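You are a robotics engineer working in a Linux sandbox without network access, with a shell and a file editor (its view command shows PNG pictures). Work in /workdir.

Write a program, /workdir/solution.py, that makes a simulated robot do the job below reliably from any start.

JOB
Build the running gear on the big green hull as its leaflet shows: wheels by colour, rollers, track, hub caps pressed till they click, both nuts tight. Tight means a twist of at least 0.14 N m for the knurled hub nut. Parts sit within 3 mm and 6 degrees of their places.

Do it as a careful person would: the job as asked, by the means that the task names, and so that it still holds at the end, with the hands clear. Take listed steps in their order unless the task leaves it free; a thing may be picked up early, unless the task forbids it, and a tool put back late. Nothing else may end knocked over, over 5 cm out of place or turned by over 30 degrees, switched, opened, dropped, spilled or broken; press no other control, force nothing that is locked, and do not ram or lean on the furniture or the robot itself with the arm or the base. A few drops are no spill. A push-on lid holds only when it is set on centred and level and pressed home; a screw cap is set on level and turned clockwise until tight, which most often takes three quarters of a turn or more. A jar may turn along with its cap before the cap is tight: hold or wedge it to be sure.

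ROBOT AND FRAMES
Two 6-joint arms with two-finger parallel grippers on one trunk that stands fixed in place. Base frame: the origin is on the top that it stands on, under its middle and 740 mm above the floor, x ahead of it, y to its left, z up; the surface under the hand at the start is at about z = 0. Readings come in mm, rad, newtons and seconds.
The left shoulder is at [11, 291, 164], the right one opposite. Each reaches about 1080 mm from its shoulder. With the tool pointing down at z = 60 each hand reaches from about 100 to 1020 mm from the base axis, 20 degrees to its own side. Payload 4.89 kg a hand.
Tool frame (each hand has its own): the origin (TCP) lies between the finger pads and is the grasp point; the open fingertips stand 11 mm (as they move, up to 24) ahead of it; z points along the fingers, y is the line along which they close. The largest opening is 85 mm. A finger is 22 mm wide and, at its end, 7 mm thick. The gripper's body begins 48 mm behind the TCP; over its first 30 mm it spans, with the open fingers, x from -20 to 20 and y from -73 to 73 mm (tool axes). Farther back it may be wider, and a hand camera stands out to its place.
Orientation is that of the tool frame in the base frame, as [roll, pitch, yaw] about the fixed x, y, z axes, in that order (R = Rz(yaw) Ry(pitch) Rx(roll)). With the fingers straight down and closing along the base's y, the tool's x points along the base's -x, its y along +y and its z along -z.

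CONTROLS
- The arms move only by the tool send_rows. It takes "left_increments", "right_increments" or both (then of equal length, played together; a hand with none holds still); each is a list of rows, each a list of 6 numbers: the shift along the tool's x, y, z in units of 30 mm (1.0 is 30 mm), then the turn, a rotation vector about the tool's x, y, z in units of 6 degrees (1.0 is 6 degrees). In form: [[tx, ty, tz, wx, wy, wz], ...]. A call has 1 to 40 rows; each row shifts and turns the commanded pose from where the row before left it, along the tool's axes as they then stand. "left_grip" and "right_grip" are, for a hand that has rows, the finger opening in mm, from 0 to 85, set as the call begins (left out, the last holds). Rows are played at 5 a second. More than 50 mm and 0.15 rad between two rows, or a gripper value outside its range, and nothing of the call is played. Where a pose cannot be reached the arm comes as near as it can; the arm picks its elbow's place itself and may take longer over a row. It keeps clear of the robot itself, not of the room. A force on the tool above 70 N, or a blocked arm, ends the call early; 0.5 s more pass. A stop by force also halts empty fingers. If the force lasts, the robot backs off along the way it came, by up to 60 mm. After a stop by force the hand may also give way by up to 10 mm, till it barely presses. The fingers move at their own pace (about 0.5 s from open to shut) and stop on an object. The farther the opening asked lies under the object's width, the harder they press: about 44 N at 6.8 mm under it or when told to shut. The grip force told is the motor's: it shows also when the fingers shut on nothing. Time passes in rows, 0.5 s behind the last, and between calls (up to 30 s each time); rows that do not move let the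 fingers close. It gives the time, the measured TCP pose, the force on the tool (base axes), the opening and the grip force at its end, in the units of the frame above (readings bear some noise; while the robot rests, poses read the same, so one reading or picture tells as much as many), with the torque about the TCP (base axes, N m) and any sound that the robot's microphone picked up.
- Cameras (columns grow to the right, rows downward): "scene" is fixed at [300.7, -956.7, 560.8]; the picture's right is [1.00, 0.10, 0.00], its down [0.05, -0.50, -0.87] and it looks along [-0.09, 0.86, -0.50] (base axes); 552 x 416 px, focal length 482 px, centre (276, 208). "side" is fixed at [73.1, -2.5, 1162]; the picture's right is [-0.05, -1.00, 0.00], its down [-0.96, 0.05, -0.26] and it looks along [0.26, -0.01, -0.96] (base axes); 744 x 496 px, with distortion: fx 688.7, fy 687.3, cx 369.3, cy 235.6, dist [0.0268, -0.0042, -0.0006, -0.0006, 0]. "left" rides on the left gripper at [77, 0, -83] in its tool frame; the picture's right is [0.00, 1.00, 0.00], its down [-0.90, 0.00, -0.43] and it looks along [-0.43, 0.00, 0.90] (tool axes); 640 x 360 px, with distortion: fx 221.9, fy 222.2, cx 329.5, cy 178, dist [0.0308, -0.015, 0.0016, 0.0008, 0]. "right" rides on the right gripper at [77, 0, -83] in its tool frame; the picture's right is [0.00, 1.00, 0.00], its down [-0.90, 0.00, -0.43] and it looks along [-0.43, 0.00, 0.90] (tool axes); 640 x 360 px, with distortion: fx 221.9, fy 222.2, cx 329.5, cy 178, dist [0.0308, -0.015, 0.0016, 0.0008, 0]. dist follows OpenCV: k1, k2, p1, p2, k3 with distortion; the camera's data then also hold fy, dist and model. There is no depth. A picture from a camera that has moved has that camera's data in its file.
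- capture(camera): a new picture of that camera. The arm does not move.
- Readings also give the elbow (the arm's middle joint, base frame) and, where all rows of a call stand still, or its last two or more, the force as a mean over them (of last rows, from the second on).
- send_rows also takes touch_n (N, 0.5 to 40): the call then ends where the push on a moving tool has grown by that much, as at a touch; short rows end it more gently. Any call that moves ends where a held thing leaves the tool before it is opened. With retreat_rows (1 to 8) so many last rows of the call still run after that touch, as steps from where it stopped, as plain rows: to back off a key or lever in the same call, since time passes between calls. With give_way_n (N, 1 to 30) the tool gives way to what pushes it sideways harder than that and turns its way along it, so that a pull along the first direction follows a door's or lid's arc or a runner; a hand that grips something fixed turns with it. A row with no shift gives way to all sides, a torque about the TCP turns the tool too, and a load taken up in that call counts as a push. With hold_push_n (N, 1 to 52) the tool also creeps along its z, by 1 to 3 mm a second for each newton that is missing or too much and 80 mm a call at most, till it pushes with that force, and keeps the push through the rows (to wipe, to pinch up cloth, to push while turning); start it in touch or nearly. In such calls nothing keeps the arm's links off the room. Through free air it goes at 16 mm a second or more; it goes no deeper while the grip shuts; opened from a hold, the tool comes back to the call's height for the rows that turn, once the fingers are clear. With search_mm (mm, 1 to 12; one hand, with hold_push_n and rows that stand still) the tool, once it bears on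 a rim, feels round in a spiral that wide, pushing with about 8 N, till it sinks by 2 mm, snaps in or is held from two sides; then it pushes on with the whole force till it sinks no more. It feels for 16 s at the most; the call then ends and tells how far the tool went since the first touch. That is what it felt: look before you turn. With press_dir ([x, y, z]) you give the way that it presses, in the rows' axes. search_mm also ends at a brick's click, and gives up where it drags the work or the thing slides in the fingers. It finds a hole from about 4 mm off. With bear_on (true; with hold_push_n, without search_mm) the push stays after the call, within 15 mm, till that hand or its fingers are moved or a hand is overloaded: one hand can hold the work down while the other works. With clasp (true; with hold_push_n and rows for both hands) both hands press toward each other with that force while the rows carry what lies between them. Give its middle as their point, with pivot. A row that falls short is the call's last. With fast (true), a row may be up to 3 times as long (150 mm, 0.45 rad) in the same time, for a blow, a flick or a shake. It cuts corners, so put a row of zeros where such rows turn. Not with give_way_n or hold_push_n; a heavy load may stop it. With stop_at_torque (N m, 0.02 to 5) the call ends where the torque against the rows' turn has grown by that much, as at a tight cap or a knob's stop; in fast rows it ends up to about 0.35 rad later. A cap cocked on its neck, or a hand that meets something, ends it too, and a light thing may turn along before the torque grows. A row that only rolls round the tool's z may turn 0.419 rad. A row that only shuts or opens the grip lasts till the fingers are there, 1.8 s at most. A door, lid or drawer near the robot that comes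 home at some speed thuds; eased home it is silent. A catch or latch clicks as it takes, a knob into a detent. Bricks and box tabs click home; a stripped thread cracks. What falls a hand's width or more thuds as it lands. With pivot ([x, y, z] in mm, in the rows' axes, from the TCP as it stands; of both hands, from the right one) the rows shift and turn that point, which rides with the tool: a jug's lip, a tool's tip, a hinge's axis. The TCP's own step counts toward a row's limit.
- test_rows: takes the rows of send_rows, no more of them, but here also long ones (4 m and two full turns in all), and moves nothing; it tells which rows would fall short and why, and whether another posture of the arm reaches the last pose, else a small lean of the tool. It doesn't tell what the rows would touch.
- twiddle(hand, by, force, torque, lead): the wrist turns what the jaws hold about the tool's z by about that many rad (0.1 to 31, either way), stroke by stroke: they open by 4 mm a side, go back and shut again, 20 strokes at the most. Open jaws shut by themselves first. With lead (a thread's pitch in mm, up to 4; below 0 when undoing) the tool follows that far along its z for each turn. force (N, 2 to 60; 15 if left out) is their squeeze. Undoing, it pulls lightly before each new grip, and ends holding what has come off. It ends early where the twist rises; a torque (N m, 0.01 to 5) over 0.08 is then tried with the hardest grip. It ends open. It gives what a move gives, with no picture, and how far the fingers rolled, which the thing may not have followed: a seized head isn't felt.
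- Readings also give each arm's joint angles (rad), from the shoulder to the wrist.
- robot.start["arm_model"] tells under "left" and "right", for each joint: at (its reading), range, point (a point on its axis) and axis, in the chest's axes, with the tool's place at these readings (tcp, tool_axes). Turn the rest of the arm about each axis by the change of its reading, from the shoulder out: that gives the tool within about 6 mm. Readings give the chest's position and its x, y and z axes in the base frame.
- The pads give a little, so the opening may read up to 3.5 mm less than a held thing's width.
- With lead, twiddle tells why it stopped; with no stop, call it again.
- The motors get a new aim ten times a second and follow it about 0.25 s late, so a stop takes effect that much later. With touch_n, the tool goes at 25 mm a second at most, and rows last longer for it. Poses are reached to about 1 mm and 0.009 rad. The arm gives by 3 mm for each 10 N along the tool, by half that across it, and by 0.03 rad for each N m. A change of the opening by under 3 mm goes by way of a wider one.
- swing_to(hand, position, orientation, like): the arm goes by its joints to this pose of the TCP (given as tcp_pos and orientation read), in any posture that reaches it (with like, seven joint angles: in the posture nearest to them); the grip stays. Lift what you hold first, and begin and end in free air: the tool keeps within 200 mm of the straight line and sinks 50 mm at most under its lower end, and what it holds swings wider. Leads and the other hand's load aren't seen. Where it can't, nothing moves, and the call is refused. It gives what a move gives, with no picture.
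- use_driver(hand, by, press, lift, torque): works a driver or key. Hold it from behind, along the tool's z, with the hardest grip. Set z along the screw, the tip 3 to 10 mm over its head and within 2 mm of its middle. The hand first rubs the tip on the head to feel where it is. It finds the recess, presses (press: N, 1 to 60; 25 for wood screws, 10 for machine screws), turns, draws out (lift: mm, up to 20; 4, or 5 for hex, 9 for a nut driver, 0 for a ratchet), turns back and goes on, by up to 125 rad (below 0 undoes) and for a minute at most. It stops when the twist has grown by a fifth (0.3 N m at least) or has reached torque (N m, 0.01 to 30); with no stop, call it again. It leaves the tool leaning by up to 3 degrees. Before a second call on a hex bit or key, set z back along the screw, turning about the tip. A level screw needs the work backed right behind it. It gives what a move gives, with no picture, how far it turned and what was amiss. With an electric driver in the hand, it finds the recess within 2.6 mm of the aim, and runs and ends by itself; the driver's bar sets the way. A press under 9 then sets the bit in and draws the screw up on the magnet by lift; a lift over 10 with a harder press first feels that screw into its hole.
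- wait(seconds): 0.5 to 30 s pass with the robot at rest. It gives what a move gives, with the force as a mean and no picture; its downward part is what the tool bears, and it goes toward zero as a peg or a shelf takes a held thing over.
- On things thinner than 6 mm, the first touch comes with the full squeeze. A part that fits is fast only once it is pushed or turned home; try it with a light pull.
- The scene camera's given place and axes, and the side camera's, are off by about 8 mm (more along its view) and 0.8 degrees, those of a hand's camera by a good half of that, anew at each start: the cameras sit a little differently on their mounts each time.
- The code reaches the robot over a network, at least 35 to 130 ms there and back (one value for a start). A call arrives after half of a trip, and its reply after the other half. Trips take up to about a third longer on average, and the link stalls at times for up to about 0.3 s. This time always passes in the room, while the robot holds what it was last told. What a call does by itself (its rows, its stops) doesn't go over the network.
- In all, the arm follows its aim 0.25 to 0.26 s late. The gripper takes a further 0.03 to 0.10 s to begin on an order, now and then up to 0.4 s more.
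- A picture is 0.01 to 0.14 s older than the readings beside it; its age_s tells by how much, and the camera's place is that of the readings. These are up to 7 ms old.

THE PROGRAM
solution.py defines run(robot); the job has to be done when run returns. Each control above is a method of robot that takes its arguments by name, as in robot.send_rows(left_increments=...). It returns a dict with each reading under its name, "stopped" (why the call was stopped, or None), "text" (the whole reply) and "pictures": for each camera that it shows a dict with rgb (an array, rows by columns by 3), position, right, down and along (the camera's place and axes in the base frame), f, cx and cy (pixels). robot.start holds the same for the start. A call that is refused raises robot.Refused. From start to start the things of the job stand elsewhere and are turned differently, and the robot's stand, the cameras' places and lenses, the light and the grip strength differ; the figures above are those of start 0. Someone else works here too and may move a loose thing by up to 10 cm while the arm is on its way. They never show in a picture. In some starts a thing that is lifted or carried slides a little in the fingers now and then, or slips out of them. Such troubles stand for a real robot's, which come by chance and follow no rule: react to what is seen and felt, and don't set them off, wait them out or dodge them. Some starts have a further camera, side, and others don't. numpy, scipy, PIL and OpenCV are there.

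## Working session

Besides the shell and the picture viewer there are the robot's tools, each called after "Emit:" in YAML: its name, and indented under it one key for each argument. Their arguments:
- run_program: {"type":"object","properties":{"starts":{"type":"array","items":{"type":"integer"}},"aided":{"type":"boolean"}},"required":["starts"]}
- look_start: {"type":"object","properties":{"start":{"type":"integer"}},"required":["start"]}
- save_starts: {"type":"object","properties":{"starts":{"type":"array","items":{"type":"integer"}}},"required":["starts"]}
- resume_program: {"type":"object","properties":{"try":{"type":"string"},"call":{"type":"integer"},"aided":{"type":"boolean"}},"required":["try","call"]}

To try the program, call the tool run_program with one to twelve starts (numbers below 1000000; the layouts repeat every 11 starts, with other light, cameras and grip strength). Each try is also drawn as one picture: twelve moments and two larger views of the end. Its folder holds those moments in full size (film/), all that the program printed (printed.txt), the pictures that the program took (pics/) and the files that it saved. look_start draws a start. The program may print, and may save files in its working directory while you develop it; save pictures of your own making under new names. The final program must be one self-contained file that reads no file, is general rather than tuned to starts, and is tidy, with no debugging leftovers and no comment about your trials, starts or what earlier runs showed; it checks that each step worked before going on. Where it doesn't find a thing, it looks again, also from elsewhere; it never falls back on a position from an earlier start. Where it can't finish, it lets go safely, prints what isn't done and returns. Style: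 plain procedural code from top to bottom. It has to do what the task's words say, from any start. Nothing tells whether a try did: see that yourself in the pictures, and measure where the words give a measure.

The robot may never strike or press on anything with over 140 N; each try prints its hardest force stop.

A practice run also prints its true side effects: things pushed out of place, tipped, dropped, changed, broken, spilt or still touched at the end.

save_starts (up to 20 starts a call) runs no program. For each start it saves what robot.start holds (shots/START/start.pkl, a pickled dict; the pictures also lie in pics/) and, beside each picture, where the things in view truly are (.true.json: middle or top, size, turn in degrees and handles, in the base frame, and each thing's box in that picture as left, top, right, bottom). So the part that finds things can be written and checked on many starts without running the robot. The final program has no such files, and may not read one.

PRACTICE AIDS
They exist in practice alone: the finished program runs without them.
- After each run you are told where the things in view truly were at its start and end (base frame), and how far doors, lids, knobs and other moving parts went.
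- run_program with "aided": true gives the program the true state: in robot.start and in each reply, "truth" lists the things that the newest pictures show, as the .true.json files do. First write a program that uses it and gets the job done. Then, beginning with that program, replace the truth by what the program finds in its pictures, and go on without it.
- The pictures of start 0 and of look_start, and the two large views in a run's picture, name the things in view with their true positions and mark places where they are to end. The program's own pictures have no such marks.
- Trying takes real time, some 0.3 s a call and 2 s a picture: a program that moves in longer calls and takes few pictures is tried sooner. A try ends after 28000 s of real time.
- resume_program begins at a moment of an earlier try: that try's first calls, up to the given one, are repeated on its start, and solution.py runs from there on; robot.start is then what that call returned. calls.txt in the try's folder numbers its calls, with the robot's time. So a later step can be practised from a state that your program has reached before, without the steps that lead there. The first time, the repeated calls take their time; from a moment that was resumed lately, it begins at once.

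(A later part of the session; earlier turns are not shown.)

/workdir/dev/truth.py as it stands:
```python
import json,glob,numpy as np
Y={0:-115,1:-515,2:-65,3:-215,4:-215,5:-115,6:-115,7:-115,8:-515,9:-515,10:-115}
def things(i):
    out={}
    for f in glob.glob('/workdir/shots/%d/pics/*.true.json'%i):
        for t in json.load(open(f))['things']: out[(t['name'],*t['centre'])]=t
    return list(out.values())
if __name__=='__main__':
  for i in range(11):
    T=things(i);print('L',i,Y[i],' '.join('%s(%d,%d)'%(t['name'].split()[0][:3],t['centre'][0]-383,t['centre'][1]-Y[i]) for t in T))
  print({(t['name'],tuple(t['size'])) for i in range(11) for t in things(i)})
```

```bash
cd /workdir; cat dev/p4_move.py; sed -n 1,330p dev/p5_job.py
```

```text
# ---------------------------------------------------------------- moving

def act(job, control, **arguments):
    """Calls a control of the robot and keeps what it reads and hears."""
    try:
        job['now'] = getattr(job['robot'], control)(**arguments)
    except job['robot'].Refused as refusal:
        raise Trouble('the robot refused a move (%s)' % refusal)
    job['heard'] += str(job['now'].get('heard') or '')
    return job['now']


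def pose_now(job):
    return read_pose(job['now'], job['hand'])


def gap_now(job):
    return min(job['now'][job['hand'] + '_finger_gap'], 85)


def raised(pose, height):
    return pose + [0, 0, height, 0, 0, 0]


def poses_along(hand, corners, stride):
    """Poses from corner to corner; the long legs swing round the arm's foot."""
    poses = [corners[0]]
    for a, b in zip(corners, corners[1:]):
        ends = [complex(*(corner[:2] - ARM_FOOT[hand])) for corner in (a, b)]
        radius, angle, long = np.abs(ends), np.angle(ends), np.linalg.norm(b[:2] - a[:2]) > 200
        across = np.hypot(np.ptp(radius), radius.max() * np.ptp(angle)) if long else np.linalg.norm(b[:2] - a[:2])
        count = max(np.hypot(across, b[2] - a[2]) / stride, abs(b[3:] - a[3:]).sum() / min(7.5, stride / 2), 1)
        count = int(np.ceil(count)) + 1
        leg = np.linspace(a, b, count)
        if long:
            arc = np.linspace(*radius, count) * np.exp(1j * np.linspace(*angle, count))
            leg[:, :2] = ARM_FOOT[hand] + np.c_[arc.real, arc.imag]
        poses += list(leg[1:])
    return np.array(poses)


def rows_along(poses):
    axes = tool_axes(poses)
    shifts = np.einsum('kji,kj->ki', axes[:-1], np.diff(poses[:, :3], axis=0)) / 30
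    turns = Rotation.from_matrix(axes[:-1].transpose(0, 2, 1) @ axes[1:]).as_rotvec(degrees=True) / 6
    return np.c_[shifts, turns].tolist()


def play(job, rows, grip=None, **options):
    """Plays the rows on the working hand.  Returns why they were stopped, or None."""
    if grip is not None:
        options[job['hand'] + '_grip'] = float(np.clip(grip, 0, 85))
    for first in range(0, len(rows), 40):
        if act(job, 'send_rows', **{job['hand'] + '_increments': rows[first:first + 40]}, **options)['stopped']:
            break
    if job['held'] and gap_now(job) < WIDTH[SHAPE_OF[job['held']['kind']]] - 6:
        kind, job['held'] = job['held']['kind'], None
        raise Trouble('the %s slipped out of the fingers' % kind)
    return job['now']['stopped']


def glide(job, goal, stride=30, grip=None, **options):
    """Moves straight to a pose near by.  Returns why it was stopped, or None."""
    return play(job, rows_along(poses_along(job['hand'], [pose_now(job), goal], stride)) + STILL, grip, **options)


def settle(job, goal, tolerance):
    """Corrects the last millimetres that the arm stands off a pose."""
    for _ in range(4):
        miss = abs(pose_now(job) - goal)
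        if np.linalg.norm(miss[:2]) < tolerance and miss[2] < 1.2 and miss[3:].max() < .25:
            break
        play(job, rows_along(poses_along(job['hand'], [pose_now(job), goal], 30)) + STILL * 2)


def set_grip(job, gap):
    play(job, STILL * 2, gap)


def ways(start, goal, via):
    """The corners of ways from start to goal: those by the corners asked for, then the simplest first."""
    if via:
        yield [start, *via, goal]
        yield [start, raised(start, max(0, via[0][2] - start[2])), *via, goal]
    yield [start, goal]
    for height in (120, 230, 280, 340, 420, 500):
        up, over = (raised(pose, max(0, height - pose[2])) for pose in (start, goal))
        yield [start, up, over, goal]
        yield [start, up, np.r_[over[:3], up[3:]], over, goal]
        yield [start, up, np.r_[up[:3], over[3:]], over, goal]
    for shift in all_of([0, 25, -25, 50], [-90, 90, -180, 180, 0], [0], [0], [0], [0]):
        low = [pose + shift * (pose[2] < 200) for pose in (start, goal)]
        up, over = (raised(pose, max(0, 250 - pose[2])) for pose in low)
        yield [start, low[0], up, over, low[1], goal]
    chance = np.random.default_rng(0)
    for _ in range(60):
        height = chance.uniform(240, 520)
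        up, over = (raised(pose, max(0, height - pose[2]) * chance.integers(2)) for pose in (start, goal))
        middle = np.r_[(start[:2] + goal[:2]) / 2 + chance.normal(0, 120, 2), height,
                       start[3] + (goal[3] - start[3]) * chance.uniform(), 0, 0]
        yield [start, up, middle, over, goal]


def route(job, goal, gap, via):
    """The poses of a free way to the goal, or None."""
    hand, start, best = job['hand'], pose_now(job), (20 if job['held'] else 8, None)
    for corners in ways(start, goal, via):
        poses = poses_along(hand, corners, 16)
        room = clearance(job, hand, poses, gap, held=job['held'])
        if room[-1] < 1:
            return None
        wanted = np.minimum(25, np.minimum(*(min(room[k], 20) + .12 * np.linalg.norm(poses[:, :3] - poses[k, :3], axis=1)
                                             for k in (0, -1))))
        lack = (wanted - room).max() + 99 * (room.min() < min(room[0], 3) - 2)
        if lack < best[0]:
            poses = poses_along(hand, corners, 40 if lack < 8 else 16)
            if in_reach(job, poses):
                best = (lack, poses)
        if best[0] < 2:
            break
    return best[1]


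def in_reach(job, poses):
    """Whether the robot itself finds that it can follow these poses."""
    picks = np.unique(np.linspace(0, len(poses) - 1, min(len(poses), 41)).round().astype(int))
    try:
        reply = job['robot'].test_rows(**{job['hand'] + '_increments': rows_along(poses[picks])})
    except job['robot'].Refused:
        return False
    return 'every row is in reach' in reply['text']


def travel(job, goal, grip=None, via=()):
    """Takes the working hand to a pose by a free way.  Returns False where there is none."""
    for _ in range(3):
        poses = route(job, goal, gap_now(job) if grip is None else grip, via)
        if poses is None:
            return False
        stopped = play(job, rows_along(poses) + STILL, grip)
        if stopped:
            raise Trouble('the arm was stopped on its way: %s' % stopped)
        if 3 < abs(pose_now(job) - goal).max() < 12:
            glide(job, goal)
        if abs(pose_now(job) - goal).max() < 12:
            return True
        via = ()
    return False


def look(job):
    """A view from the working hand's camera."""
    hand = job['hand']
    picture = job['robot'].capture(camera=hand)['pictures'][hand]
    view = make_view(picture, job['now'], hand, job['mounts'].get(hand, np.zeros(6)))
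    if job['held']:
        view['arms'].append(placed(view['pose'][None], load_balls(job['held']) + [0, 0, 0, 5])[0])
    return mounted(view, view['mount'])


def park(job, hand):
    job['hand'], rest = hand, rest_pose(job, hand)
    if abs(pose_now(job) - rest).max() > 30 and not travel(job, rest):
        raise Trouble('the %s arm finds no way out of the work' % hand)


# ---------------------------------------------------------------- looking round

def tour(job, centre, offsets):
    """Views from those of the poses round a centre that the hand can get to."""
    views = []
    for offset in offsets:
        if travel(job, np.r_[centre[:2], 0, 0, 0, 0] + offset, None if job['held'] else 85):
            views.append(look(job))
    return views


def find_hull(job):
    """Finds the hull from high above, and again from straight over it."""
    for y in (-320, -560, -80):
        for view in tour(job, (440, y), [(0, 0, 420, 0, 10, 0)]):
            guess, match = spot_hull(view)
            for view in tour(job, guess, [(85, 0, 400, 0, 10, 0)] * int(match > .3)):
                hull, match = spot_hull(view)
                hull, share = fit_hull(dict(job, hull=hull), [view], (6, 4, 2))
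                if match > .4 and share > .4:
                    job['hull'], job['bench'] = hull, hull if job['bench'] is None else job['bench']
                    return
    raise Trouble('the green hull was not found')


def calibration_tour(job, centre, more=()):
    """Measures how the working hand's camera sits, and returns the views taken for it."""
    views = []
    for height in (0, 40):
        views += tour(job, centre, np.array(CALIBRATION_POSES + list(more)) + [0, 0, height, 0, 0, 0])
        mount = calibrate(views)
        if mount is not None:
            job['mounts'][job['hand']] = mount
            return [mounted(view, mount) for view in views]
    raise Trouble('the %s camera could not be calibrated' % job['hand'])


def survey(job):
    """Finds the hull, calibrates the right camera and maps the loose parts."""
    park(job, 'left')
    job['hand'] = 'right'
    find_hull(job)
    park(job, 'left')
    job['hand'] = 'right'
    views = calibration_tour(job, job['hull'], TABLE_POSES)
    views.sort(key=lambda view: np.linalg.norm(view['pose'][:3] - np.r_[job['hull'][:2], 0]))
    job['hull'] = place_hull(job, views[:4])[0]
    job['hull'] = job['bench'] = fit_hull(job, views[:8], (2, 1.5))[0]
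    for view in views:
        note_parts(job, view)


def take_hand(job, hand):
    """Makes this the working hand, with the other one out of its way."""
    if hand != job['hand']:
        park(job, OTHER[hand])
        job['hand'] = hand
    if hand not in job['mounts']:
        calibration_tour(job, job['hull'] + [-20, 270, 0])


def worth(thing):
    return thing['match'] - thing['range'] / 1500


def forget(job, thing):
    job['loose'] = [other for other in job['loose'] if other is not thing]


def is_gone(plan, thing):
    """Whether the plan shows bare table where the thing should be."""
    posts = np.array(posts_of(thing))
    if thing['kind'] == 'track':
        points = np.c_[posts[:, :2], posts[:, 4] / 2]
    else:
        points = circle_edge(thing['at'] + [0, 0, posts[-1, 4] / 2], 4, np.arange(12.))[:, :3]
    odd, free = (sample(plan[key], plan_cells(plan, points)[None])[0] for key in ('odd', 'free'))
    return (free > .9).sum() >= min(len(points), 30) and odd[free > .9].mean() < .2


def note_parts(job, view):
    """Brings the map of the loose parts up to date with a view, and returns the round parts that it shows."""
    plan = table_plan(job, view)
    if plan is None:
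        return []
    job['loose'] = [thing for thing in job['loose'] if not is_gone(plan, thing)]
    parts = see_parts(job, plan)
    for part in parts:
        known = [thing for thing in job['loose'] if thing['kind'] != 'track' and overlap(thing, part)]
        for thing in known:
            if SHAPE_OF[thing['kind']] == SHAPE_OF[part['kind']]:
                part['names'] = thing['names'] = part['names'] + thing['names'][:4]
                part['kind'] = thing['kind'] = max(part['names'], key=part['names'].count)
        if all(worth(part) > worth(thing) for thing in known):
            for thing in known:
                forget(job, thing)
            job['loose'].append(part)
    kinds = [thing['kind'] for thing in job['loose'] + [job['held']] if thing] + [step[0] for step in job['fitted']]
    if 'track' not in kinds and view['place'][2] > 180:
        track = see_track(plan)
        if track:
            job['loose'].append(measure(job, track, [view])[0])
    return parts


def search_table(job, kind):
    """Looks over the table from one place after another until a part of this kind shows."""
    take_hand(job, 'right')
    for offset in TABLE_POSES + MORE_TABLE_POSES:
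        for view in tour(job, job['bench'], [offset]):
            note_parts(job, view)
        if any(thing['kind'] == kind for thing in job['loose']):
            return
    raise Trouble('no %s was found' % kind)


# ---------------------------------------------------------------- picking up

def grasp_poses(thing, gap, choices):
    """The poses that grip a thing or, with no gap between the fingers, hold their lowest edge just over its top.

    A choice is yaw, pitch, roll, the offset along the fingers' width, and three numbers that bend the way out away
    from the fingers' line.
    """
    shape, (yaw, pitch, _, offset) = SHAPE_OF[thing['kind']], choices.T[:4]
    poses = np.c_[np.zeros((len(choices), 3)), choices[:, :3]]
    axes, ahead = tool_axes(poses), np.c_[np.cos(np.radians(yaw)), np.sin(np.radians(yaw)), 0 * yaw]
    if gap:
        tips = thing['at'] + ahead * (offset - 7 * np.clip(pitch / 20, -1, 1))[:, None]
        tips[:, 2] += FINGERTIP_HEIGHT[shape] + 11 * abs(axes[:, 2, 0])
    else:
        tips = thing['at'] + ahead * offset[:, None] + [0, 0, SHAPES[shape][-1][2] + 6]
        tips += np.einsum('kij,kj->ki', axes[:, :, :2], np.clip(10 * axes[:, 2, :2], -1, 1) * [11, 7])
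    poses[:, :3] = tips - fingertip(WIDTH[shape] if gap else 0) * axes[:, :, 2]
    return poses


def rate_grasps(job, thing, hand, gap, choices, count):
    """The most promising of these choices as grasps, best first: much room on the way in and little tilt."""
    poses, lengths = grasp_poses(thing, gap, choices), np.r_[0:60:6, 60:250:12]
    cost = abs(choices) @ [.005, .03, .05, .05, .2, .2, .2] + .02 * np.maximum(-choices[:, 1], 0)
    for blocked in job['blocked']:
        cost += 12 * np.exp(-(((poses - blocked) / [40, 40, 40, 25, 20, 15]) ** 2).sum(1))
    best = np.argsort(cost - np.minimum(clearance(job, hand, poses, gap, thing), 12))[:count]
    directions = np.c_[unit(choices[best, 4:] - tool_axes(poses[best])[:, :, 2]), np.zeros((len(best), 3))]
    lines = poses[best, None] + lengths[:, None] * directions[:, None]
    rooms, grasps = clearance(job, hand, lines.reshape(-1, 6), gap, thing).reshape(len(best), -1), []
    for k, direction, room in zip(best, directions, rooms):
        free = np.minimum(room, 20) - 99 * (lengths < HOVER)
        least = room[:free.argmax() + 1].min() - (20 - free.max()) / 2
        grasps.append(dict(thing=thing, hand=hand, gap=gap, choice=choices[k], pose=poses[k], direction=direction,
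                           length=lengths[free.argmax()], room=least, merit=min(least, 12) - cost[k]))
    return sorted(grasps, key=lambda grasp: -grasp['merit'])


def best_grasp(job, thing, hand, pitches, spare):
    """The best grasp in one style."""
    gap, yaws = min(85, WIDTH[SHAPE_OF[thing['kind']]] + spare), np.arange(-180, 250, 10) * MIRROR[hand]
    if thing['kind'] == 'track':
        choices = all_of(thing['yaw'] + 90 + 180 * np.arange(-3, 3), range(-30, 31, 10), [0], range(-90, 91, 15),
                         [0], [0], [0])
        return rate_grasps(job, thing, hand, 85, choices, 12)[0]
    choices = all_of(yaws, pitches, [0], [0], [0], [0], [0, 1] if any(pitches) else [0])
    return rate_grasps(job, thing, hand, gap, choices, 30)[0]


def improve(job, press):
    """A press varied by chance, in ever smaller steps, toward more room."""
    chance, thing = np.random.default_rng(len(job['blocked'])), press['thing']
    limits = [360, 80, 30, WIDTH[SHAPE_OF[thing['kind']]] / 4, 2, 2, 2]
    for scale in (1, 1, .7, .7, .5, .3):
        if press['room'] < 7:
            choices = np.clip(press['choice'] + scale * chance.normal(0, [8, 6, 6, 2, .15, .15, .15], (60, 7)),
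                              np.negative(limits), limits)
            trial = rate_grasps(job, thing, press['hand'], 0, choices, 16)[0]
            press = max(press, trial, key=lambda press: press['merit'])
    return press


def openness(job, thing, places):
    """The room that an upright grasp would have if the round part stood at each of these places."""
    gap = WIDTH[SHAPE_OF[thing['kind']]] + 18
    poses = grasp_poses(dict(thing, at=np.zeros(3)), gap, all_of(range(-150, 181, 30), [0], [0], [0]))
    poses = poses + np.c_[places, 0 * places][:, None]
    room = [clearance(job, 'right', raised(poses.reshape(-1, 6), height), gap) for height in (0, 40)]
    return np.minimum(np.min(room, axis=0).reshape(len(places), -1).max(1), 10)


def add_pull(job, press):
    """The press with the pull that brings its part farthest into the open, and the room that this gains."""
    thing, hand, angles = press['thing'], press['hand'], np.radians(np.arange(0, 360, 15))
    job = dict(job, loose=[other for other in job['loose'] if other is not thing])
    pulls = np.c_[np.cos(angles), np.sin(angles), np.zeros((len(angles), 4))][:, None] * np.arange(0, 131, 10)[:, None]
    places, poses = thing['at'] + pulls[..., :3] + [0, 0, 4], (raised(press['pose'], -5) + pulls).reshape(-1, 6)
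    posts = np.reshape([post for other in job['loose'] for post in posts_of(other)], (-1, 5))
    apart = np.minimum(furniture_distance(job, places), post_distance(posts, places)) - posts_of(thing)[0][2]
    room = clearance(job, hand, poses, 0).reshape(apart.shape)
    free = (apart > min(apart[0, 0], 5) - 1) & (room > max(min(room[0, 0], 5) - .5, 1))
    free = np.minimum.accumulate(free & (to_frame(job['bench'], places)[..., 1] > TABLE[0, 1] + 30), axis=1).ravel()
    for out in (10, 25, 40, HOVER):
        free[free] = clearance(job, hand, poses[free] + out * press['direction'], 0) > min(press['room'], 5) - 1
    pulls = np.vstack([np.zeros(6), pulls.reshape(-1, 6)[free]])
    gains = openness(job, thing, thing['at'] + pulls[:, :3]) - np.linalg.norm(pulls, axis=1) / 50
    return dict(press, pull=pulls[gains.argmax()], gain=gains.max() - gains[0])


def plan_pull(job, thing):
    """The best way to press the shut fingertips on a round part and pull it toward the open table, or None."""
    presses = []
    for hand in ('right', 'left'):
        choices = all_of(np.arange(-180, 250, 10) * MIRROR[hand], range(-60, 81, 10), [-30, -15, 0, 15, 30],
                         [0], [0], [0], [0, 1])
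        unlike = []
        for press in rate_grasps(job, thing, hand, 0, choices, 150):
            if len(unlike) < 4 and press['room'] > -15 and all(abs(press['choice'] - c).max() > 30 for c in unlike):
                unlike.append(press['choice'])
                press = add_pull(job, improve(job, press))
                if press['room'] > 1 and press['gain'] > 2:
                    presses.append(press)
                    if press['room'] > 6 and press['gain'] > 10:
                        return press
    return max(presses, key=lambda press: press['merit'] + min(press['gain'], 20) / 5, default=None)


def plan_grasp(job, things):
    """The easiest grasp of any of these things; where all are too tight, a pull that frees one of them."""
    grasps = []
    for hand, pitches, spare, enough in GRASP_STYLES:
        for thing in things:
            grasps.append(best_grasp(job, thing, hand, pitches, spare))
            if grasps[-1]['room'] >= enough:
                return grasps[-1]
    grasp = max(grasps, key=lambda grasp: grasp['merit'])
    for thing in things:
        press = plan_pull(job, thing) if thing['kind'] != 'track' else None
        if press and press['room'] > grasp['room']:
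            return press
    if grasp['room'] < 0:
        raise Trouble('there is no room to grip the %s' % things[0]['kind'])
    return grasp


def inspect_track(job, track):
    """The track measured from straight above with the whole of it in the picture, or None if it is not there."""
    for pitch, height in ((25, 130), (25, 200), (10, 260)):
        for yaw in sorted(track['yaw'] + 180 * np.arange(-2, 3), key=lambda yaw: abs(yaw - 30))[:2]:
            pose = np.array([0, 0, height, yaw, pitch, 0.])
            pose[:2] = track['at'][:2] - (tool_axes(pose) @ CAMERA_PLACE)[:2]
            if travel(job, pose, 85):
                view = look(job)
                forget(job, track)
                note_parts(job, view)
                for found in [thing for thing in job['loose'] if thing['kind'] == 'track']:
                    return found if np.linalg.norm(found['at'] - track['at']) < 30 else None
                return None
    return track


def confirm(job, thing):
    """The thing as the camera shows it from just above, or None if it is no longer there."""
    view, kind = look(job), thing['kind']
    if kind == 'track':
        seen, share = measure(job, thing, [view], (2, 1.5))
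        return thing if share > .5 and abs(seen['at'] - thing['at']).max() < 2.5 else None
    parts = [part for part in note_parts(job, view) if overlap(part, thing) and part['match'] > .7]
    seen, share = measure(job, parts[0] if parts else thing, [view])
    job['loose'] = [other for other in job['loose'] if other['kind'] == 'track' or not overlap(other, thing)]
    if not parts and share < .6:
        return None
    job['loose'].append(seen)
    return seen if seen['kind'] == kind and np.linalg.norm(seen['at'] - thing['at']) < 6 else None


def back_out(job):
    """Leaves a narrow place along the line that was noted for it."""
    if job['exit'] is not None:
        glide(job, job['exit'], 15)
    job['exit'] = None


def go_in(job, grasp, distance):
    """Goes along a grasp's line to this distance from the grip, ready to stop at a touch."""
    goal = grasp['pose'] + distance * grasp['direction']
    if glide(job, goal, 10, touch_n=6) and abs(pose_now(job) - goal).max() > 2.5:
        job['blocked'].append(grasp['pose'])
        raise Trouble('the hand met something on its way to the %s' % grasp['thing']['kind'])


def go_onto(job, grasp):
    """Goes the last stretch of a grasp's line."""
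    job['exit'] = grasp['pose'] + grasp['length'] * grasp['direction']
    settle(job, grasp['pose'] + HOVER * grasp['direction'], 1.2)
    go_in(job, grasp, 0)
    settle(job, grasp['pose'], .8)


def pull_out(job, press, pull):
    """Presses the shut fingertips lightly on a part and pulls it over the table."""
    go_onto(job, press)
    if lower(job, 9, 3, 2):
        push(job, 3, rows_along(np.linspace(pose_now(job), pose_now(job) + pull, 2 + int(np.linalg.norm(pull) / 5))))
        went = (pose_now(job) - press['pose']) * [1, 1, 0, 0, 0, 0]
        dev(job, 'pulled', pull=pull[:2], went=(pose_now(job) - press['pose'])[:3])
        glide(job, press['pose'] + went, 5)
        job['exit'] = press['pose'] + went + HOVER * press['direction']
        press['thing']['at'] = press['thing']['at'] + went[:3]
    back_out(job)
    note_parts(job, look(job))


def reach_for(job, kind):
    """Brings a hand over a part of this kind and returns the grasp, with the part as seen from there."""
    for _ in range(8):
        if not any(thing['kind'] == kind for thing in job['loose']):
            search_table(job, kind)
        things = sorted((thing for thing in job['loose'] if thing['kind'] == kind), key=lambda thing: -worth(thing))
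        if kind == 'track':
            take_hand(job, 'right')
            things = [inspect_track(job, things[0])]
            if not things[0]:
                continue
        grasp = plan_grasp(job, things)
        dev(job, 'plan', grasp=grasp)
        take_hand(job, grasp['hand'])
        outside = grasp['pose'] + grasp['length'] * grasp['direction']
        if not (travel(job, outside, grasp['gap']) and in_reach(job, np.linspace(pose_now(job), grasp['pose'], 8))):
            job['blocked'].append(grasp['pose'])
            continue
        job['exit'] = outside
        if grasp['length'] > HOVER:
```

```bash
cd /workdir; sed -n 330,700p dev/p5_job.py; cat dev/x_dev.py; cat dev/build.sh; cat dev/e6.py
```

```text
        if grasp['length'] > HOVER:
            go_in(job, grasp, HOVER)
        seen = confirm(job, grasp['thing'])
        if seen:
            checked = rate_grasps(job, seen, grasp['hand'], grasp['gap'], grasp['choice'][None], 1)[0]
            if checked['room'] > min(grasp['room'] - 1.5, 5):
                if grasp['gap']:
                    return checked
                pull_out(job, checked, grasp['pull'])
        back_out(job)
    raise Trouble('the hand did not get to a %s' % kind)


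def pick_up(job, kind):
    """Finds a part of this kind, grips it and lifts it clear."""
    grasp = reach_for(job, kind)
    thing = grasp['thing']
    go_onto(job, grasp)
    pose = pose_now(job)
    set_grip(job, 0)
    forget(job, thing)
    if abs(gap_now(job) - WIDTH[SHAPE_OF[kind]]) > 3:
        set_grip(job, grasp['gap'])
        raise Trouble('the fingers did not close on the %s' % kind)
    job['held'] = dict(kind=kind, pose=pose_in_hand(thing, pose))
    dev(job, 'shut', grasp=grasp)
    if kind == 'track':
        shifts = all_of([0, -25, 25], [0, -25, 25], [8], [0], [0], [0])
        lifts = pose + shifts[:, None] + all_of([0], [0], [0, 30, 60], [0], [0], [0])
        room = clearance(job, job['hand'], lifts.reshape(-1, 6), gap_now(job), held=job['held'])
        aside, _, job['exit'] = lifts[np.minimum(room.reshape(len(shifts), -1).min(1), 12).argmax()]
        glide(job, aside, 10)
    back_out(job)


def pose_in_hand(thing, pose):
    """The tool's pose in the frame of a thing that it has just gripped; the fingers centre and square the thing."""
    yaw = 90 * np.sign(wrap(pose[3] - thing['yaw'])) if thing['kind'] == 'track' else 0
    place = to_frame(np.r_[thing['at'][:2], pose[3]], pose[:3]) * [1, 0, 1] - [0, 0, thing['at'][2]]
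    return np.r_[to_base(np.array([0, 0, yaw]), place), yaw, pose[4], 0]


# ---------------------------------------------------------------- putting down and fitting

def pose_for(held, at, yaw):
    """The tool's pose that stands the held thing upright at this place, turned by this yaw."""
    return np.r_[to_base(np.r_[at[:2], yaw], held['pose'][:3]) + [0, 0, at[2]], held['pose'][3:] + [yaw, 0, 0]]


def plan_turn(job, target, enough):
    """The yaw of the held thing at which the hand has most room to set it at the target, or None."""
    held, hand = job['held'], job['hand']
    yaws = target['yaw'] + 360 * np.arange(-1, 2) if held['kind'] == 'track' else np.arange(-240, 241, 10.)
    poses, gap = np.array([pose_for(held, target['at'], yaw) for yaw in yaws]), gap_now(job) + RELEASE
    room = np.min([clearance(job, hand, raised(poses, height), min(gap, 85)) for height in (0, 20, 45)], axis=0)
    merit = np.minimum(room, 10) - abs(poses[:, 3] - pose_now(job)[3]) / 90 - abs(poses[:, 3] - 20) / 60
    if held['kind'] == 'nut':
        merit -= abs(poses[:, 3] - NUT_YAW * MIRROR[hand]) / 5 + 99 * (room < enough)
    return yaws[merit.argmax()] if room[merit.argmax()] > enough else None


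def free_spots(job):
    """Places for the held thing on the open table, where the right hand can grip it easily; the nearest first."""
    held, yaw = job['held'], 0
    if held['kind'] == 'track':
        yaw = job['bench'][2] + 180 * round((pose_now(job)[3] - held['pose'][3]) / 180)
    else:
        held = dict(held, pose=np.array([0, 0, 30, 0, 0, 0.]))
    places = to_base(job['bench'], all_of(np.arange(-260, -80, 20), np.arange(-380, 400, 20), [0]))
    poses = np.array([pose_for(held, at, yaw) for at in places])
    room = clearance(job, 'right', poses, 85, held=held)
    merit = np.minimum(room, 22) - np.linalg.norm(poses[:, :2] - pose_now(job)[:2], axis=1) / 50
    return [dict(kind=held['kind'], names=[held['kind']], at=places[k], yaw=yaw, match=.8, range=200)
            for k in np.argsort(-merit)[:60] if room[k] > 8]


def foot_height(job):
    return pose_now(job)[2] - job['held']['pose'][2]


def lower(job, depth, touch, stride=5):
    """Goes straight down until the push has grown by touch newtons.  Returns whether it did."""
    return bool(glide(job, raised(pose_now(job), -depth), stride, touch_n=touch))


def let_go(job):
    """Opens the fingers a little and draws the hand straight up."""
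    job['held'], job['exit'] = None, raised(pose_now(job), 45)
    set_grip(job, gap_now(job) + RELEASE)
    back_out(job)


def put_down(job):
    """Stands the held thing on the open table."""
    held, spots = job['held'], free_spots(job)
    for enough, spot in [(enough, spot) for enough in (6, 0) for spot in spots]:
        yaw = plan_turn(job, spot, enough)
        if yaw is not None and travel(job, raised(pose_for(held, spot['at'], yaw), 40)):
            job['exit'] = pose_now(job)
            if not lower(job, 50, 3):
                raise Trouble('the %s did not meet the table' % held['kind'])
            dev(job, 'put', foot=foot_height(job), at=spot['at'])
            let_go(job)
            job['loose'].append(spot)
            return
    raise Trouble('there is no room to put the %s down' % held['kind'])


def check_over_hull(job):
    """Measures the hull and the thing in the fingers in one picture.  Returns whether the hull was there."""
    view, held = look(job), job['held']
    hull, share = place_hull(job, [view])
    view = mounted(dict(view, arms=view['arms'][:-1]), view['mount'])
    pose, met = fit_held(held, view, [1, .3, .3, .001, .3, .001], (3, 1.5, 1.5))
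    dev(job, 'over', dhull=hull - job['hull'], share=share, dheld=pose - held['pose'], met=met)
    if met > .5 and held['kind'] != 'track' and abs(pose - held['pose']).max() < 1.5:
        held['pose'] = pose
    if share > .38:
        job['hull'] = hull
    return share > .38


def push(job, force, rows, **options):
    """Presses straight down with a steady force; a force below zero pulls up."""
    way = -np.sign(force) * tool_axes(pose_now(job))[2]
    return play(job, rows, hold_push_n=abs(force), press_dir=way.tolist(), **options)


def slide_on(job, home, tip):
    """Slides a wheel or a roller down its pin, feeling for the hole if it stands on the tip."""
    lower(job, foot_height(job) - home + 3, 9)
    dev(job, 'touch', foot=foot_height(job))
    if foot_height(job) > home + 2:
        push(job, 9, STILL * 8)
        dev(job, 'push', foot=foot_height(job))
    if foot_height(job) > tip - 3:
        push(job, 8, STILL * 2, search_mm=4)
        dev(job, 'search', foot=foot_height(job))
    return foot_height(job) < home + SLIDE


def lay_track(job, home):
    """Lowers the track round the wheels onto their flanges."""
    lower(job, foot_height(job) - home + 3, 4, 3)
    dev(job, 'touch', foot=foot_height(job))
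    if foot_height(job) > home + 3:
        push(job, 6, STILL * 8)
        dev(job, 'push', foot=foot_height(job))
    return foot_height(job) < home + SLIDE


def has_clicked(job):
    return job['heard'].rfind('snap') > job['heard'].rfind('pop')


def press_cap(job, home):
    """Presses the cap on its axle, feeling for the hole if it stands on the tip."""
    job['heard'] = ''
    lower(job, foot_height(job) - home + 3, 4, 2)
    dev(job, 'touch', foot=foot_height(job))
    push(job, 8, STILL * 5)
    on_axle = foot_height(job) < home + 3.5
    push(job, 18, STILL * 5)
    dev(job, 'push', foot=foot_height(job))
    if not on_axle and not has_clicked(job):
        push(job, 8, STILL * 5, search_mm=4)
        push(job, 18, STILL * 5)
        dev(job, 'search', foot=foot_height(job))
    return on_axle or has_clicked(job)


def click_cap(job, step):
    """Presses with shut fingertips on a cap that has not clicked, or that sprang off again as it was let go."""
    over = np.r_[at_home(job, step)['at'][:2], step[2] + 25 + fingertip(0), pose_now(job)[3], 0, 0]
    for force in (18, 28, 40):
        if not has_clicked(job) and travel(job, over, 0):
            job['exit'] = over
            lower(job, 20, 4, 3)
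            push(job, force, STILL * 5)
            dev(job, 'thumb', z=pose_now(job)[2] - fingertip(0))
            back_out(job)
    if not has_clicked(job):
        raise Trouble('the cap did not click')


def start_nut(job, home):
    """Turns the nut onto the thread and tries it with a light pull."""
    lower(job, foot_height(job) - home, 4, 3)
    dev(job, 'touch', foot=foot_height(job))
    axis = (-job['held']['pose'][:3] @ tool_axes(job['held']['pose'])).tolist()
    push(job, 4, [[0, 0, 0, 0, 0, 2.5]] * 14, pivot=axis)
    dev(job, 'turned', foot=foot_height(job))
    height = foot_height(job)
    push(job, -3, STILL * 16)
    dev(job, 'pull', foot=foot_height(job))
    return foot_height(job) < height + 4


def tighten_nut(job, step):
    """Takes a new hold of the started nut and turns it on until the wrist feels that it is tight."""
    height = NUT_STARTED + FINGERTIP_HEIGHT['nut'] + fingertip(WIDTH['nut'])
    grip = np.r_[at_home(job, step)['at'][:2], height, (NUT_YAW - 90) * MIRROR[job['hand']], 0, 0]
    job['exit'] = raised(grip, 45)
    glide(job, raised(grip, 20))
    settle(job, raised(grip, 20), .6)
    if glide(job, grip, 5, touch_n=6):
        raise Trouble('the fingers did not get round the nut')
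    settle(job, grip, .6)
    for torque in NUT_TORQUES:
        reply = act(job, 'twiddle', hand=job['hand'], by=30, force=15, torque=torque, lead=1)
        dev(job, 'twiddle', z=pose_now(job)[2] - height, text=str(reply['stopped']))
        job['exit'], sunk = raised(pose_now(job), 45), height - pose_now(job)[2]
        if 'rose to the torque asked for' in reply['text'] and sunk > 2:
            return back_out(job)
        if sunk > 6:
            glide(job, raised(pose_now(job), sunk - 5))
    raise Trouble('the nut did not get tight')


def along_front(job, goal):
    """Corners that lead to a goal over the hull from its front, so that a part is not carried along over the work."""
    start = pose_now(job)
    (x, first), last = to_frame(job['hull'], start[:2]), to_frame(job['hull'], goal[:2])[1]
    if abs(first) < 220 and x < 60:
        return []
    first = np.clip(first, -270, 270)
    ys = np.linspace(first, last, 2 + int(abs(last - first) / 190))
    turns = np.linspace(start[3:], goal[3:], len(ys) + 1)[1:]
    return list(np.c_[to_base(job['hull'], all_of([FRONT_LANE], ys, [goal[2]])), turns])


def go_over(job, step, hover):
    """Carries the held part over its place, measures the hull from there and returns the part's yaw."""
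    for _ in range(2):
        yaw = plan_turn(job, at_home(job, step), .5)
        goal = None if yaw is None else raised(pose_for(job['held'], at_home(job, step)['at'], yaw), hover)
        if goal is None or not travel(job, goal, via=along_front(job, goal)):
            raise Trouble('there is no way to the place of the %s' % step[0])
        if check_over_hull(job):
            return yaw + wrap(job['hull'][2] - yaw) * (step[0] == 'track')
        find_hull(job)
    raise Trouble('the hull could not be measured')


def fit_part(job, step):
    """Sets the held part on its place and lets go of it there."""
    kind, _, home = step
    held, tip = job['held'], PIN_TOP if kind == 'roller' else AXLE_TOP
    hover = AXLE_TOP - home + (38 if kind in ('track', 'nut') else 20)
    for _ in range(3):
        yaw, target = go_over(job, step, hover), at_home(job, step)
        seat = pose_for(held, target['at'], yaw)
        job['exit'] = raised(seat, hover)
        start = raised(seat, hover - 10 if kind == 'track' else tip + SLIDE - home)
        glide(job, start, 10)
        settle(job, start, .5)
        dev(job, 'set', miss=pose_now(job) - start)
        if kind == 'nut':
            done = start_nut(job, home)
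        elif kind == 'cap':
            done = press_cap(job, home)
        elif kind == 'track':
            done = lay_track(job, home)
        else:
            done = slide_on(job, home, tip)
        if done:
            dev(job, 'done', miss=pose_now(job) - seat)
            let_go(job)
            return
        job['exit'] = raised(pose_now(job), seat[2] + hover - pose_now(job)[2])
        back_out(job)
    raise Trouble('the %s did not go on' % kind)


def stays_home(job, step):
    """Whether the camera shows the part on its place, now that the hand has left it."""
    thing, pose = at_home(job, step), pose_now(job)
    for turned in (0, 50, -50):
        if not turned or travel(job, pose + [0, 0, 15, turned, 0, 0]):
            view = look(job)
            edges = thing_edges(thing, view)
            edges = edges[~behind_posts(hull_posts(job), view['place'], edges[:, :3], -.5)]
            shift, share = fit_outline([(view, edges)], lambda shift, points: points + shift, [.7] * 3, (2, 1.5))
            dev(job, 'home', shift=shift, share=share)
            if share > .42:
                return True
    return False


def can_fit(job, step):
    """Whether the part, as it is held, can be set on its place."""
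    upright = abs(job['held']['pose'][4]) < (2 if step[0] == 'nut' else 32)
    return upright and plan_turn(job, at_home(job, step), 1) is not None


def recover(job):
    """Gets the hand clear and empty after something went wrong, and looks where it has been."""
    back_out(job)
    if job['held']:
        put_down(job)
    elif job['hand'] in job['mounts']:
        set_grip(job, 45)
        note_parts(job, look(job))


def do_step(job, step):
    """Fits one part.  A part that can only be gripped awkwardly is first put down in the open."""
    troubled = False
    for _ in range(9):
        try:
            if troubled:
                recover(job)
            troubled = False
            pick_up(job, step[0])
            if not can_fit(job, step):
                put_down(job)
                continue
            fit_part(job, step)
            if step[0] in ('cap', 'nut') or stays_home(job, step):
                return
            raise Trouble('the %s did not stay on its place' % step[0])
        except Trouble as trouble:
            print('Trying again: %s.' % trouble)
            dev(job, 'trouble')
            troubled = True
    raise Trouble('the %s could not be fitted' % step[0])


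def clear_away(job):
    """Puts down what the hand may still hold and takes it away from the work."""
    for _ in range(3):
        try:
            if job['held'] or job['exit'] is not None:
                recover(job)
            return park(job, job['hand'])
        except Trouble as trouble:
            print('While clearing away: %s.' % trouble)


def run(robot):
    job = dict(robot=robot, now=robot.start, hand='right', heard='', mounts={}, hull=None, bench=None, fitted=[],
               loose=[], held=None, exit=None, blocked=[])
    try:
        survey(job)
        for step in STEPS:
            do_step(job, step)
            if step[0] == 'cap':
                click_cap(job, step)
            if step[0] == 'nut':
                tighten_nut(job, step)
            job['fitted'].append(step)
            dev(job, 'left')
    except Trouble as trouble:
        print('Stopped: %s.' % trouble)
    clear_away(job)
    left = [step[0] for step in STEPS if step not in job['fitted']]
    print('Not fitted: %s.' % ', '.join(left) if left else 'The running gear is built.')


# ================= development only
import pickle, time, traceback, copy
np.set_printoptions(precision=1, suppress=True, linewidth=200)
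LOG, TEXT, JOB = [], [], {}


def state(job):
    return copy.deepcopy({k: v for k, v in job.items() if k not in ('robot', 'now')})


def plain(r):
    return {k: v for k, v in r.items() if k not in ('pictures', 'arm_model')}


def dev(job, tag, **k):
    h = job['hand']; r = job['now']
    if 'grasp' in k:
        g = k['grasp']; k = dict(kind=g['thing']['kind'][:5], at=g['thing']['at'][:2], ch=g['choice'][:5].round(), room=g['room'], len=int(g['length']), hand=g['hand'][0])
    TEXT.append('c%d t%.0f %d %s %s F%s M%s g%.1f %s %s' % (JOB['n'], r['time'], len(job['fitted']), (job['held'] or {}).get('kind', ''), tag, r[h + '_ft_force'], r[h + '_moment'], r[h + '_finger_gap'],
                ' '.join('%s=%s' % (a, '%.2f' % b if isinstance(b, float) else b) for a, b in k.items()), r.get('heard', '')))
    JOB['bad'] = JOB.get('bad', 0) + (tag == 'trouble')
    if JOB['bad'] > 9 or r['time'] > JOB['t0'] + 1800: raise RuntimeError('dev abort')
    if tag in ('shut', 'trouble') or tag == 'left' and len(job['fitted']) > 17:
        JOB['tag'] = tag; look(job)


class Spy:
    def __init__(self, robot):
        self.robot, self.start, self.Refused = robot, robot.start, robot.Refused

    def __getattr__(self, name):
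        def call(**k):
            t = time.time(); r = getattr(self.robot, name)(**k); JOB['n'] += 1; JOB['real'][name] = JOB['real'].get(name, 0) + round(time.time() - t, 1)
            if name == 'capture':
                pic = dict(r['pictures'][k['camera']]); pic['rgb'] = cv2.imencode('.png', pic['rgb'])[1]
                job = JOB['job']; tag = JOB.pop('tag', None) or [f.name for f in traceback.extract_stack() if f.name not in ('look', 'call', 'tour', 'dev')][-1]
                LOG.append(dict(tag=tag, hand=k['camera'], pic=pic, r=plain(job['now']), job=state(job), n=JOB['n'], truth=r.get('truth')))
            elif name == 'test_rows':
                if 'every row is in reach' not in r['text']: TEXT.append('c%d test: %s' % (JOB['n'], r['text'][:300]))
            else:
                extra = {a: b for a, b in r.items() if not a.startswith(('left', 'right', 'chest', 'truth', 'pict', 'text', 'time', 'stopped', 'arm_m', 'head', 'hardest', 'stops so'))}
                if [e for e in extra if 'went since' not in e] or r['stopped'] and 'as was asked' not in r['stopped']: TEXT.append('c%d   ! %s %s' % (JOB['n'], str(r['stopped'])[:110], extra))
                JOB.setdefault('calls', []).append((JOB['n'], name, k, plain(r)))
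            return r
        return call


def act(job, control, _act=act, **k):
    JOB['job'] = job
    return _act(job, control, **k)


def print(*a, _print=print):
    TEXT.append('>>> ' + ' '.join(map(str, a)))
    if not str(a[0]).startswith('Trying'): _print(*a)


def run(robot, _run=run):
    JOB.clear(); LOG.clear(); TEXT.clear(); JOB.update(n=0, t0=robot.start['time'], real={}); t = time.time()
    try:
        _run(Spy(robot))
    except Exception:
        TEXT.append(traceback.format_exc()[-1500:]); print('CRASH')
    finally:
        if 'job' in JOB: TEXT.append('hull %s bench %s' % (JOB['job']['hull'], JOB['job']['bench']))
        TEXT.append('real %.0f cpu %.0f %s' % (time.time() - t, time.process_time(), {a: round(b) for a, b in JOB['real'].items()}))
        pickle.dump(LOG, open('log.pkl', 'wb')); pickle.dump(JOB.get('calls'), open('calls.pkl', 'wb')); open('log.txt', 'w').write('\n'.join(TEXT) + '\n')
#!/bin/bash
# build.sh dev|final
cd /workdir
if [ "$1" = final ]; then cat dev/p[0-9]_*.py | grep -v '^ *dev(job' > solution.py; else cat dev/p[0-9]_*.py dev/x_dev.py $2 > solution.py; fi
python3 -c "import ast;ast.parse(open('solution.py').read())" && wc -l solution.py

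def run(robot):
    job = dict(robot=Spy(robot), now=robot.start, hand='right', heard='', mounts={}, hull=None, bench=None, fitted=[], loose=[], held=None, exit=None, blocked=[])
    JOB.update(n=0, t0=0, real={}); out = open('probe.txt', 'w')
    def P(*a): out.write(' '.join(map(str, a)) + '\n'); out.flush()
    rng = np.random.default_rng(int(abs(robot.start['right_tcp_pos'][0]) * 10 + robot.start['pictures']['right']['rgb'].sum() % 1000))
    KEY = {'dark wheel': 'road', 'green wheel': 'road', 'tan wheel': 'road', 'idler': 'idle', 'drive wheel': 'toot', 'roller': 'retu', 'cap': 'hub ', 'nut': 'knur'}
    def truth():
        JOB['tag'] = 'fallen'; look(job); return LOG[-1]['truth']
    try:
        survey(job)
        todo = [t for t in job['loose'] if t['kind'] != 'track']; rng.shuffle(todo)
        todo.sort(key=lambda t: {'nut': 0, 'roller': 1}.get(t['kind'], 2))
        for count, th in enumerate(todo):
            if job['now']['time'] > 620: break
            try:
                grasp = best_grasp(job, th, 'right', [rng.choice([0, -30])], 14)
                if grasp['room'] < 5: P('skip', th['kind']); continue
                outside = grasp['pose'] + grasp['length'] * grasp['direction']
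                if not travel(job, outside, grasp['gap']): P('no way'); continue
                go_onto(job, grasp); pose = pose_now(job); set_grip(job, 0); forget(job, th)
                if abs(gap_now(job) - WIDTH[SHAPE_OF[th['kind']]]) > 3: P('missed', th['kind']); set_grip(job, 50); back_out(job); continue
                job['held'] = dict(kind=th['kind'], pose=pose_in_hand(th, pose)); back_out(job)
                pitch = rng.choice([45, 60, 75]); high = rng.choice([70, 120, 200])
                places = to_base(job['bench'], all_of(np.arange(-200, -110, 20), np.arange(-300, 300, 20), [0]))
                others = np.array([p[:2] for t in job['loose'] for p in posts_of(t)] + [ARM_FOOT['right'] + [60, 0]])
                d = np.linalg.norm(places[:, None, :2] - others, axis=2).min(1); ok = False
                for k in np.argsort(-d)[:12]:
                    poses = np.array([[*places[k][:2], high, yaw, pitch, 0] for yaw in range(-180, 181, 20)], float)
                    room = clearance(job, 'right', poses, 60); j = (np.minimum(room, 20) - abs(poses[:, 3] - pose_now(job)[3]) / 50).argmax()
                    if room[j] > 10 and travel(job, poses[j]): ok = True; break
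                if not ok: P('no drop place'); put_down(job); continue
                job['held'] = None; set_grip(job, 60); act(job, 'wait', seconds=1)
                spot = poses[j][:2]
                travel(job, np.r_[spot + [60, 0], 230, 0, 10, 0], 85); T1 = truth(); act(job, 'wait', seconds=3); T2 = truth()
                near = lambda T: sorted([t for t in T if t['name'][:4] == KEY[th['kind']] or th['kind'] == 'nut' and 'nut' in t['name']], key=lambda t: np.linalg.norm(np.subtract(t['centre'][:2], spot)) - 500 * (t.get('tilt', 0) > 20 and not any(np.linalg.norm(o['at'][:2] - t['centre'][:2]) < 8 for o in job['loose'])))
                a, b = near(T1), near(T2)
                P(th['kind'], 'turn', pitch - grasp['pose'][4], 'high', high, 'spot', spot, 'n', JOB['n'], [(t['centre'], t['yaw'], t['tilt']) for t in a[:1] + b[:1]], job['heard']); job['heard'] = ''
                b = [t for t in b if not any(np.linalg.norm(o['at'][:2] - t['centre'][:2]) < 8 for o in job['loose'])]
                if not b:
                    plan = table_plan(job, look(job)); eye = plan['view']['place']
                    depth = cv2.distanceTransform(np.uint8(cv2.medianBlur(plan['odd'], 5) > .5), cv2.DIST_L2, 5) * plan['step']
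                    width = 2 * int(8 / plan['step']) + 1
                    pk = plan['origin'] + plan['step'] * np.argwhere((depth >= cv2.dilate(depth, np.ones((width, width)))) & (depth > 4) & (depth < 16))
                    pk = pk + (eye[:2] - pk) * 6 / eye[2]
                    pk = [p for p in pk if np.linalg.norm(others[:, :2] - p, axis=1).min() > 20]
                    b = [dict(centre=p) for p in sorted(pk, key=lambda p: np.linalg.norm(p - spot))]; P('   blob', b[:2])
                if b:
                    at = np.r_[b[0]['centre'][:2], 0]; job['loose'].append(dict(kind=th['kind'], names=[th['kind']], at=at, match=.8, range=200))
                    for off in ((0, 0, 88, rng.uniform(-60, 100), 0, 0), (30, 0, 110, rng.uniform(-60, 100), 25, 0)):
                        if travel(job, np.r_[at, 0, 0, 0] + off, 50): JOB['tag'] = 'close %s' % th['kind']; look(job)
            except Trouble as e:
                P('trouble', e); job['held'] = None; job['exit'] = None; glide(job, raised(pose_now(job), 60), grip=50)
        for view in tour(job, job['bench'], TABLE_POSES): pass
    except Exception:
        P(traceback.format_exc())
    out.close(); pickle.dump(LOG, open('log.pkl', 'wb')); pickle.dump(JOB.get('calls'), open('calls.pkl', 'wb'))
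```

```bash
cd /workdir; cat dev/ed.py; cat dev/t66.py; cat dev/off.py | head -60
```

```text
def sub(f,a,b):
    f='/workdir/dev/'+f;s=open(f).read();assert s.count(a)==1,(f,s.count(a),a);open(f,'w').write(s.replace(a,b))
def cut(f,start,end,new):
    f='/workdir/dev/'+f;s=open(f).read();i=s.index(start);j=s.index(end,i) if end else len(s);open(f,'w').write(s[:i]+new+s[j:])
H,G,V,MV,J,X='p1_head.py','p2_geo.py','p3_vis.py','p4_move.py','p5_job.py','x_dev.py'
import sys,pickle,numpy as np,glob
exec(open('/workdir/dev/off.py').read())
cv2.setNumThreads(1); np.set_printoptions(precision=1)
ims=[]
for s in map(int,sys.argv[1:]):
    L=load('/workdir/runs/018_start%d'%s)
    for i,l in enumerate(L):
        if l['tag'].startswith('close'):
            v=view_of(l); job=l['job']; th=job['loose'][-1]; shape=SHAPE_OF[th['kind']]; job['fallen']={shape:th['kind']}
            t0=time.time(); plan=table_plan(job,v); parts=[p for p in see_parts(job,plan) if np.linalg.norm(p['at']-th['at'])<15]; dt=time.time()-t0
            T=[t for t in l['truth'] if np.linalg.norm(t['centre'][:2]-th['at'][:2])<10]
            o=''
            for p in parts:
                m,share=measure(job,p,[v]); und=not m['tilt'] and SHAPE_OF[m['kind']]!='wheel' and shows_underside(m,v)
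                o+=' | %s tilt %d%s yaw %.0f m%.2f s%.2f %s'%(m['kind'],m['tilt'],'U'*int(und),m['yaw'],m['match'],share,m['at'][:2]-T[0]['centre'][:2] if T else '')
            print(s,i,th['kind'],'true',(T[0]['tilt'],T[0]['yaw']) if T else '?',o,'%.1fs'%dt)
import sys,time,pickle,glob; sys.path.insert(0,'/workdir/dev')
exec(''.join(open(f).read() for f in sorted(glob.glob('/workdir/dev/p[0-9]_*.py'))))
from truth import *
np.set_printoptions(precision=2,suppress=True,linewidth=170)
K={'road':'wheel','idle':'idler','toot':'drive wheel','retu':'roller','hub ':'cap','moul':'track'}
def load(run):
    L=pickle.load(open(run+'/log.pkl','rb'))
    for l in L:
        if l['pic']['rgb'].ndim<3: l['pic']['rgb']=cv2.imdecode(l['pic']['rgb'],1)
    return L
def view_of(l,mount=None):
    h=l.get('hand','right');return dict(make_view(l['pic'],l['r'],h,l['job']['mounts'].get(h,np.zeros(6)) if mount is None else mount),tag=l['tag'])
def views_of(run,mount=None): return [view_of(l,mount) for l in load(run)]
def mkjob(i,loose=False):
    job=dict(fallen={},hull=np.array([383.,Y[i],0]),bench=np.array([383.,Y[i],0]),fitted=[],loose=[],hand=None,held=None,blocked=[])
    if loose:
        col=iter(['dark wheel','green wheel','tan wheel']*2)
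        job['loose']=[dict(tilt=0,kind=K[t['name'][:4]] if t['name'][:4]!='road' else next(col),at=np.r_[t['centre'][:2],0.],yaw=t['yaw']+90) for t in things(i)]
    return job
def draw(view,edges,sc=3):
    a=cv2.resize(view['rgb'][:,:,::-1],None,fx=sc,fy=sc,interpolation=2)
    for u in project(view,edges[:,:3]): cv2.circle(a,tuple(np.int32((u+.5)*sc)),1,(0,0,255),-1)
    return a[::-1,::-1].copy()
M=pickle.load(open('/workdir/dev/mounts.pkl','rb'))
```

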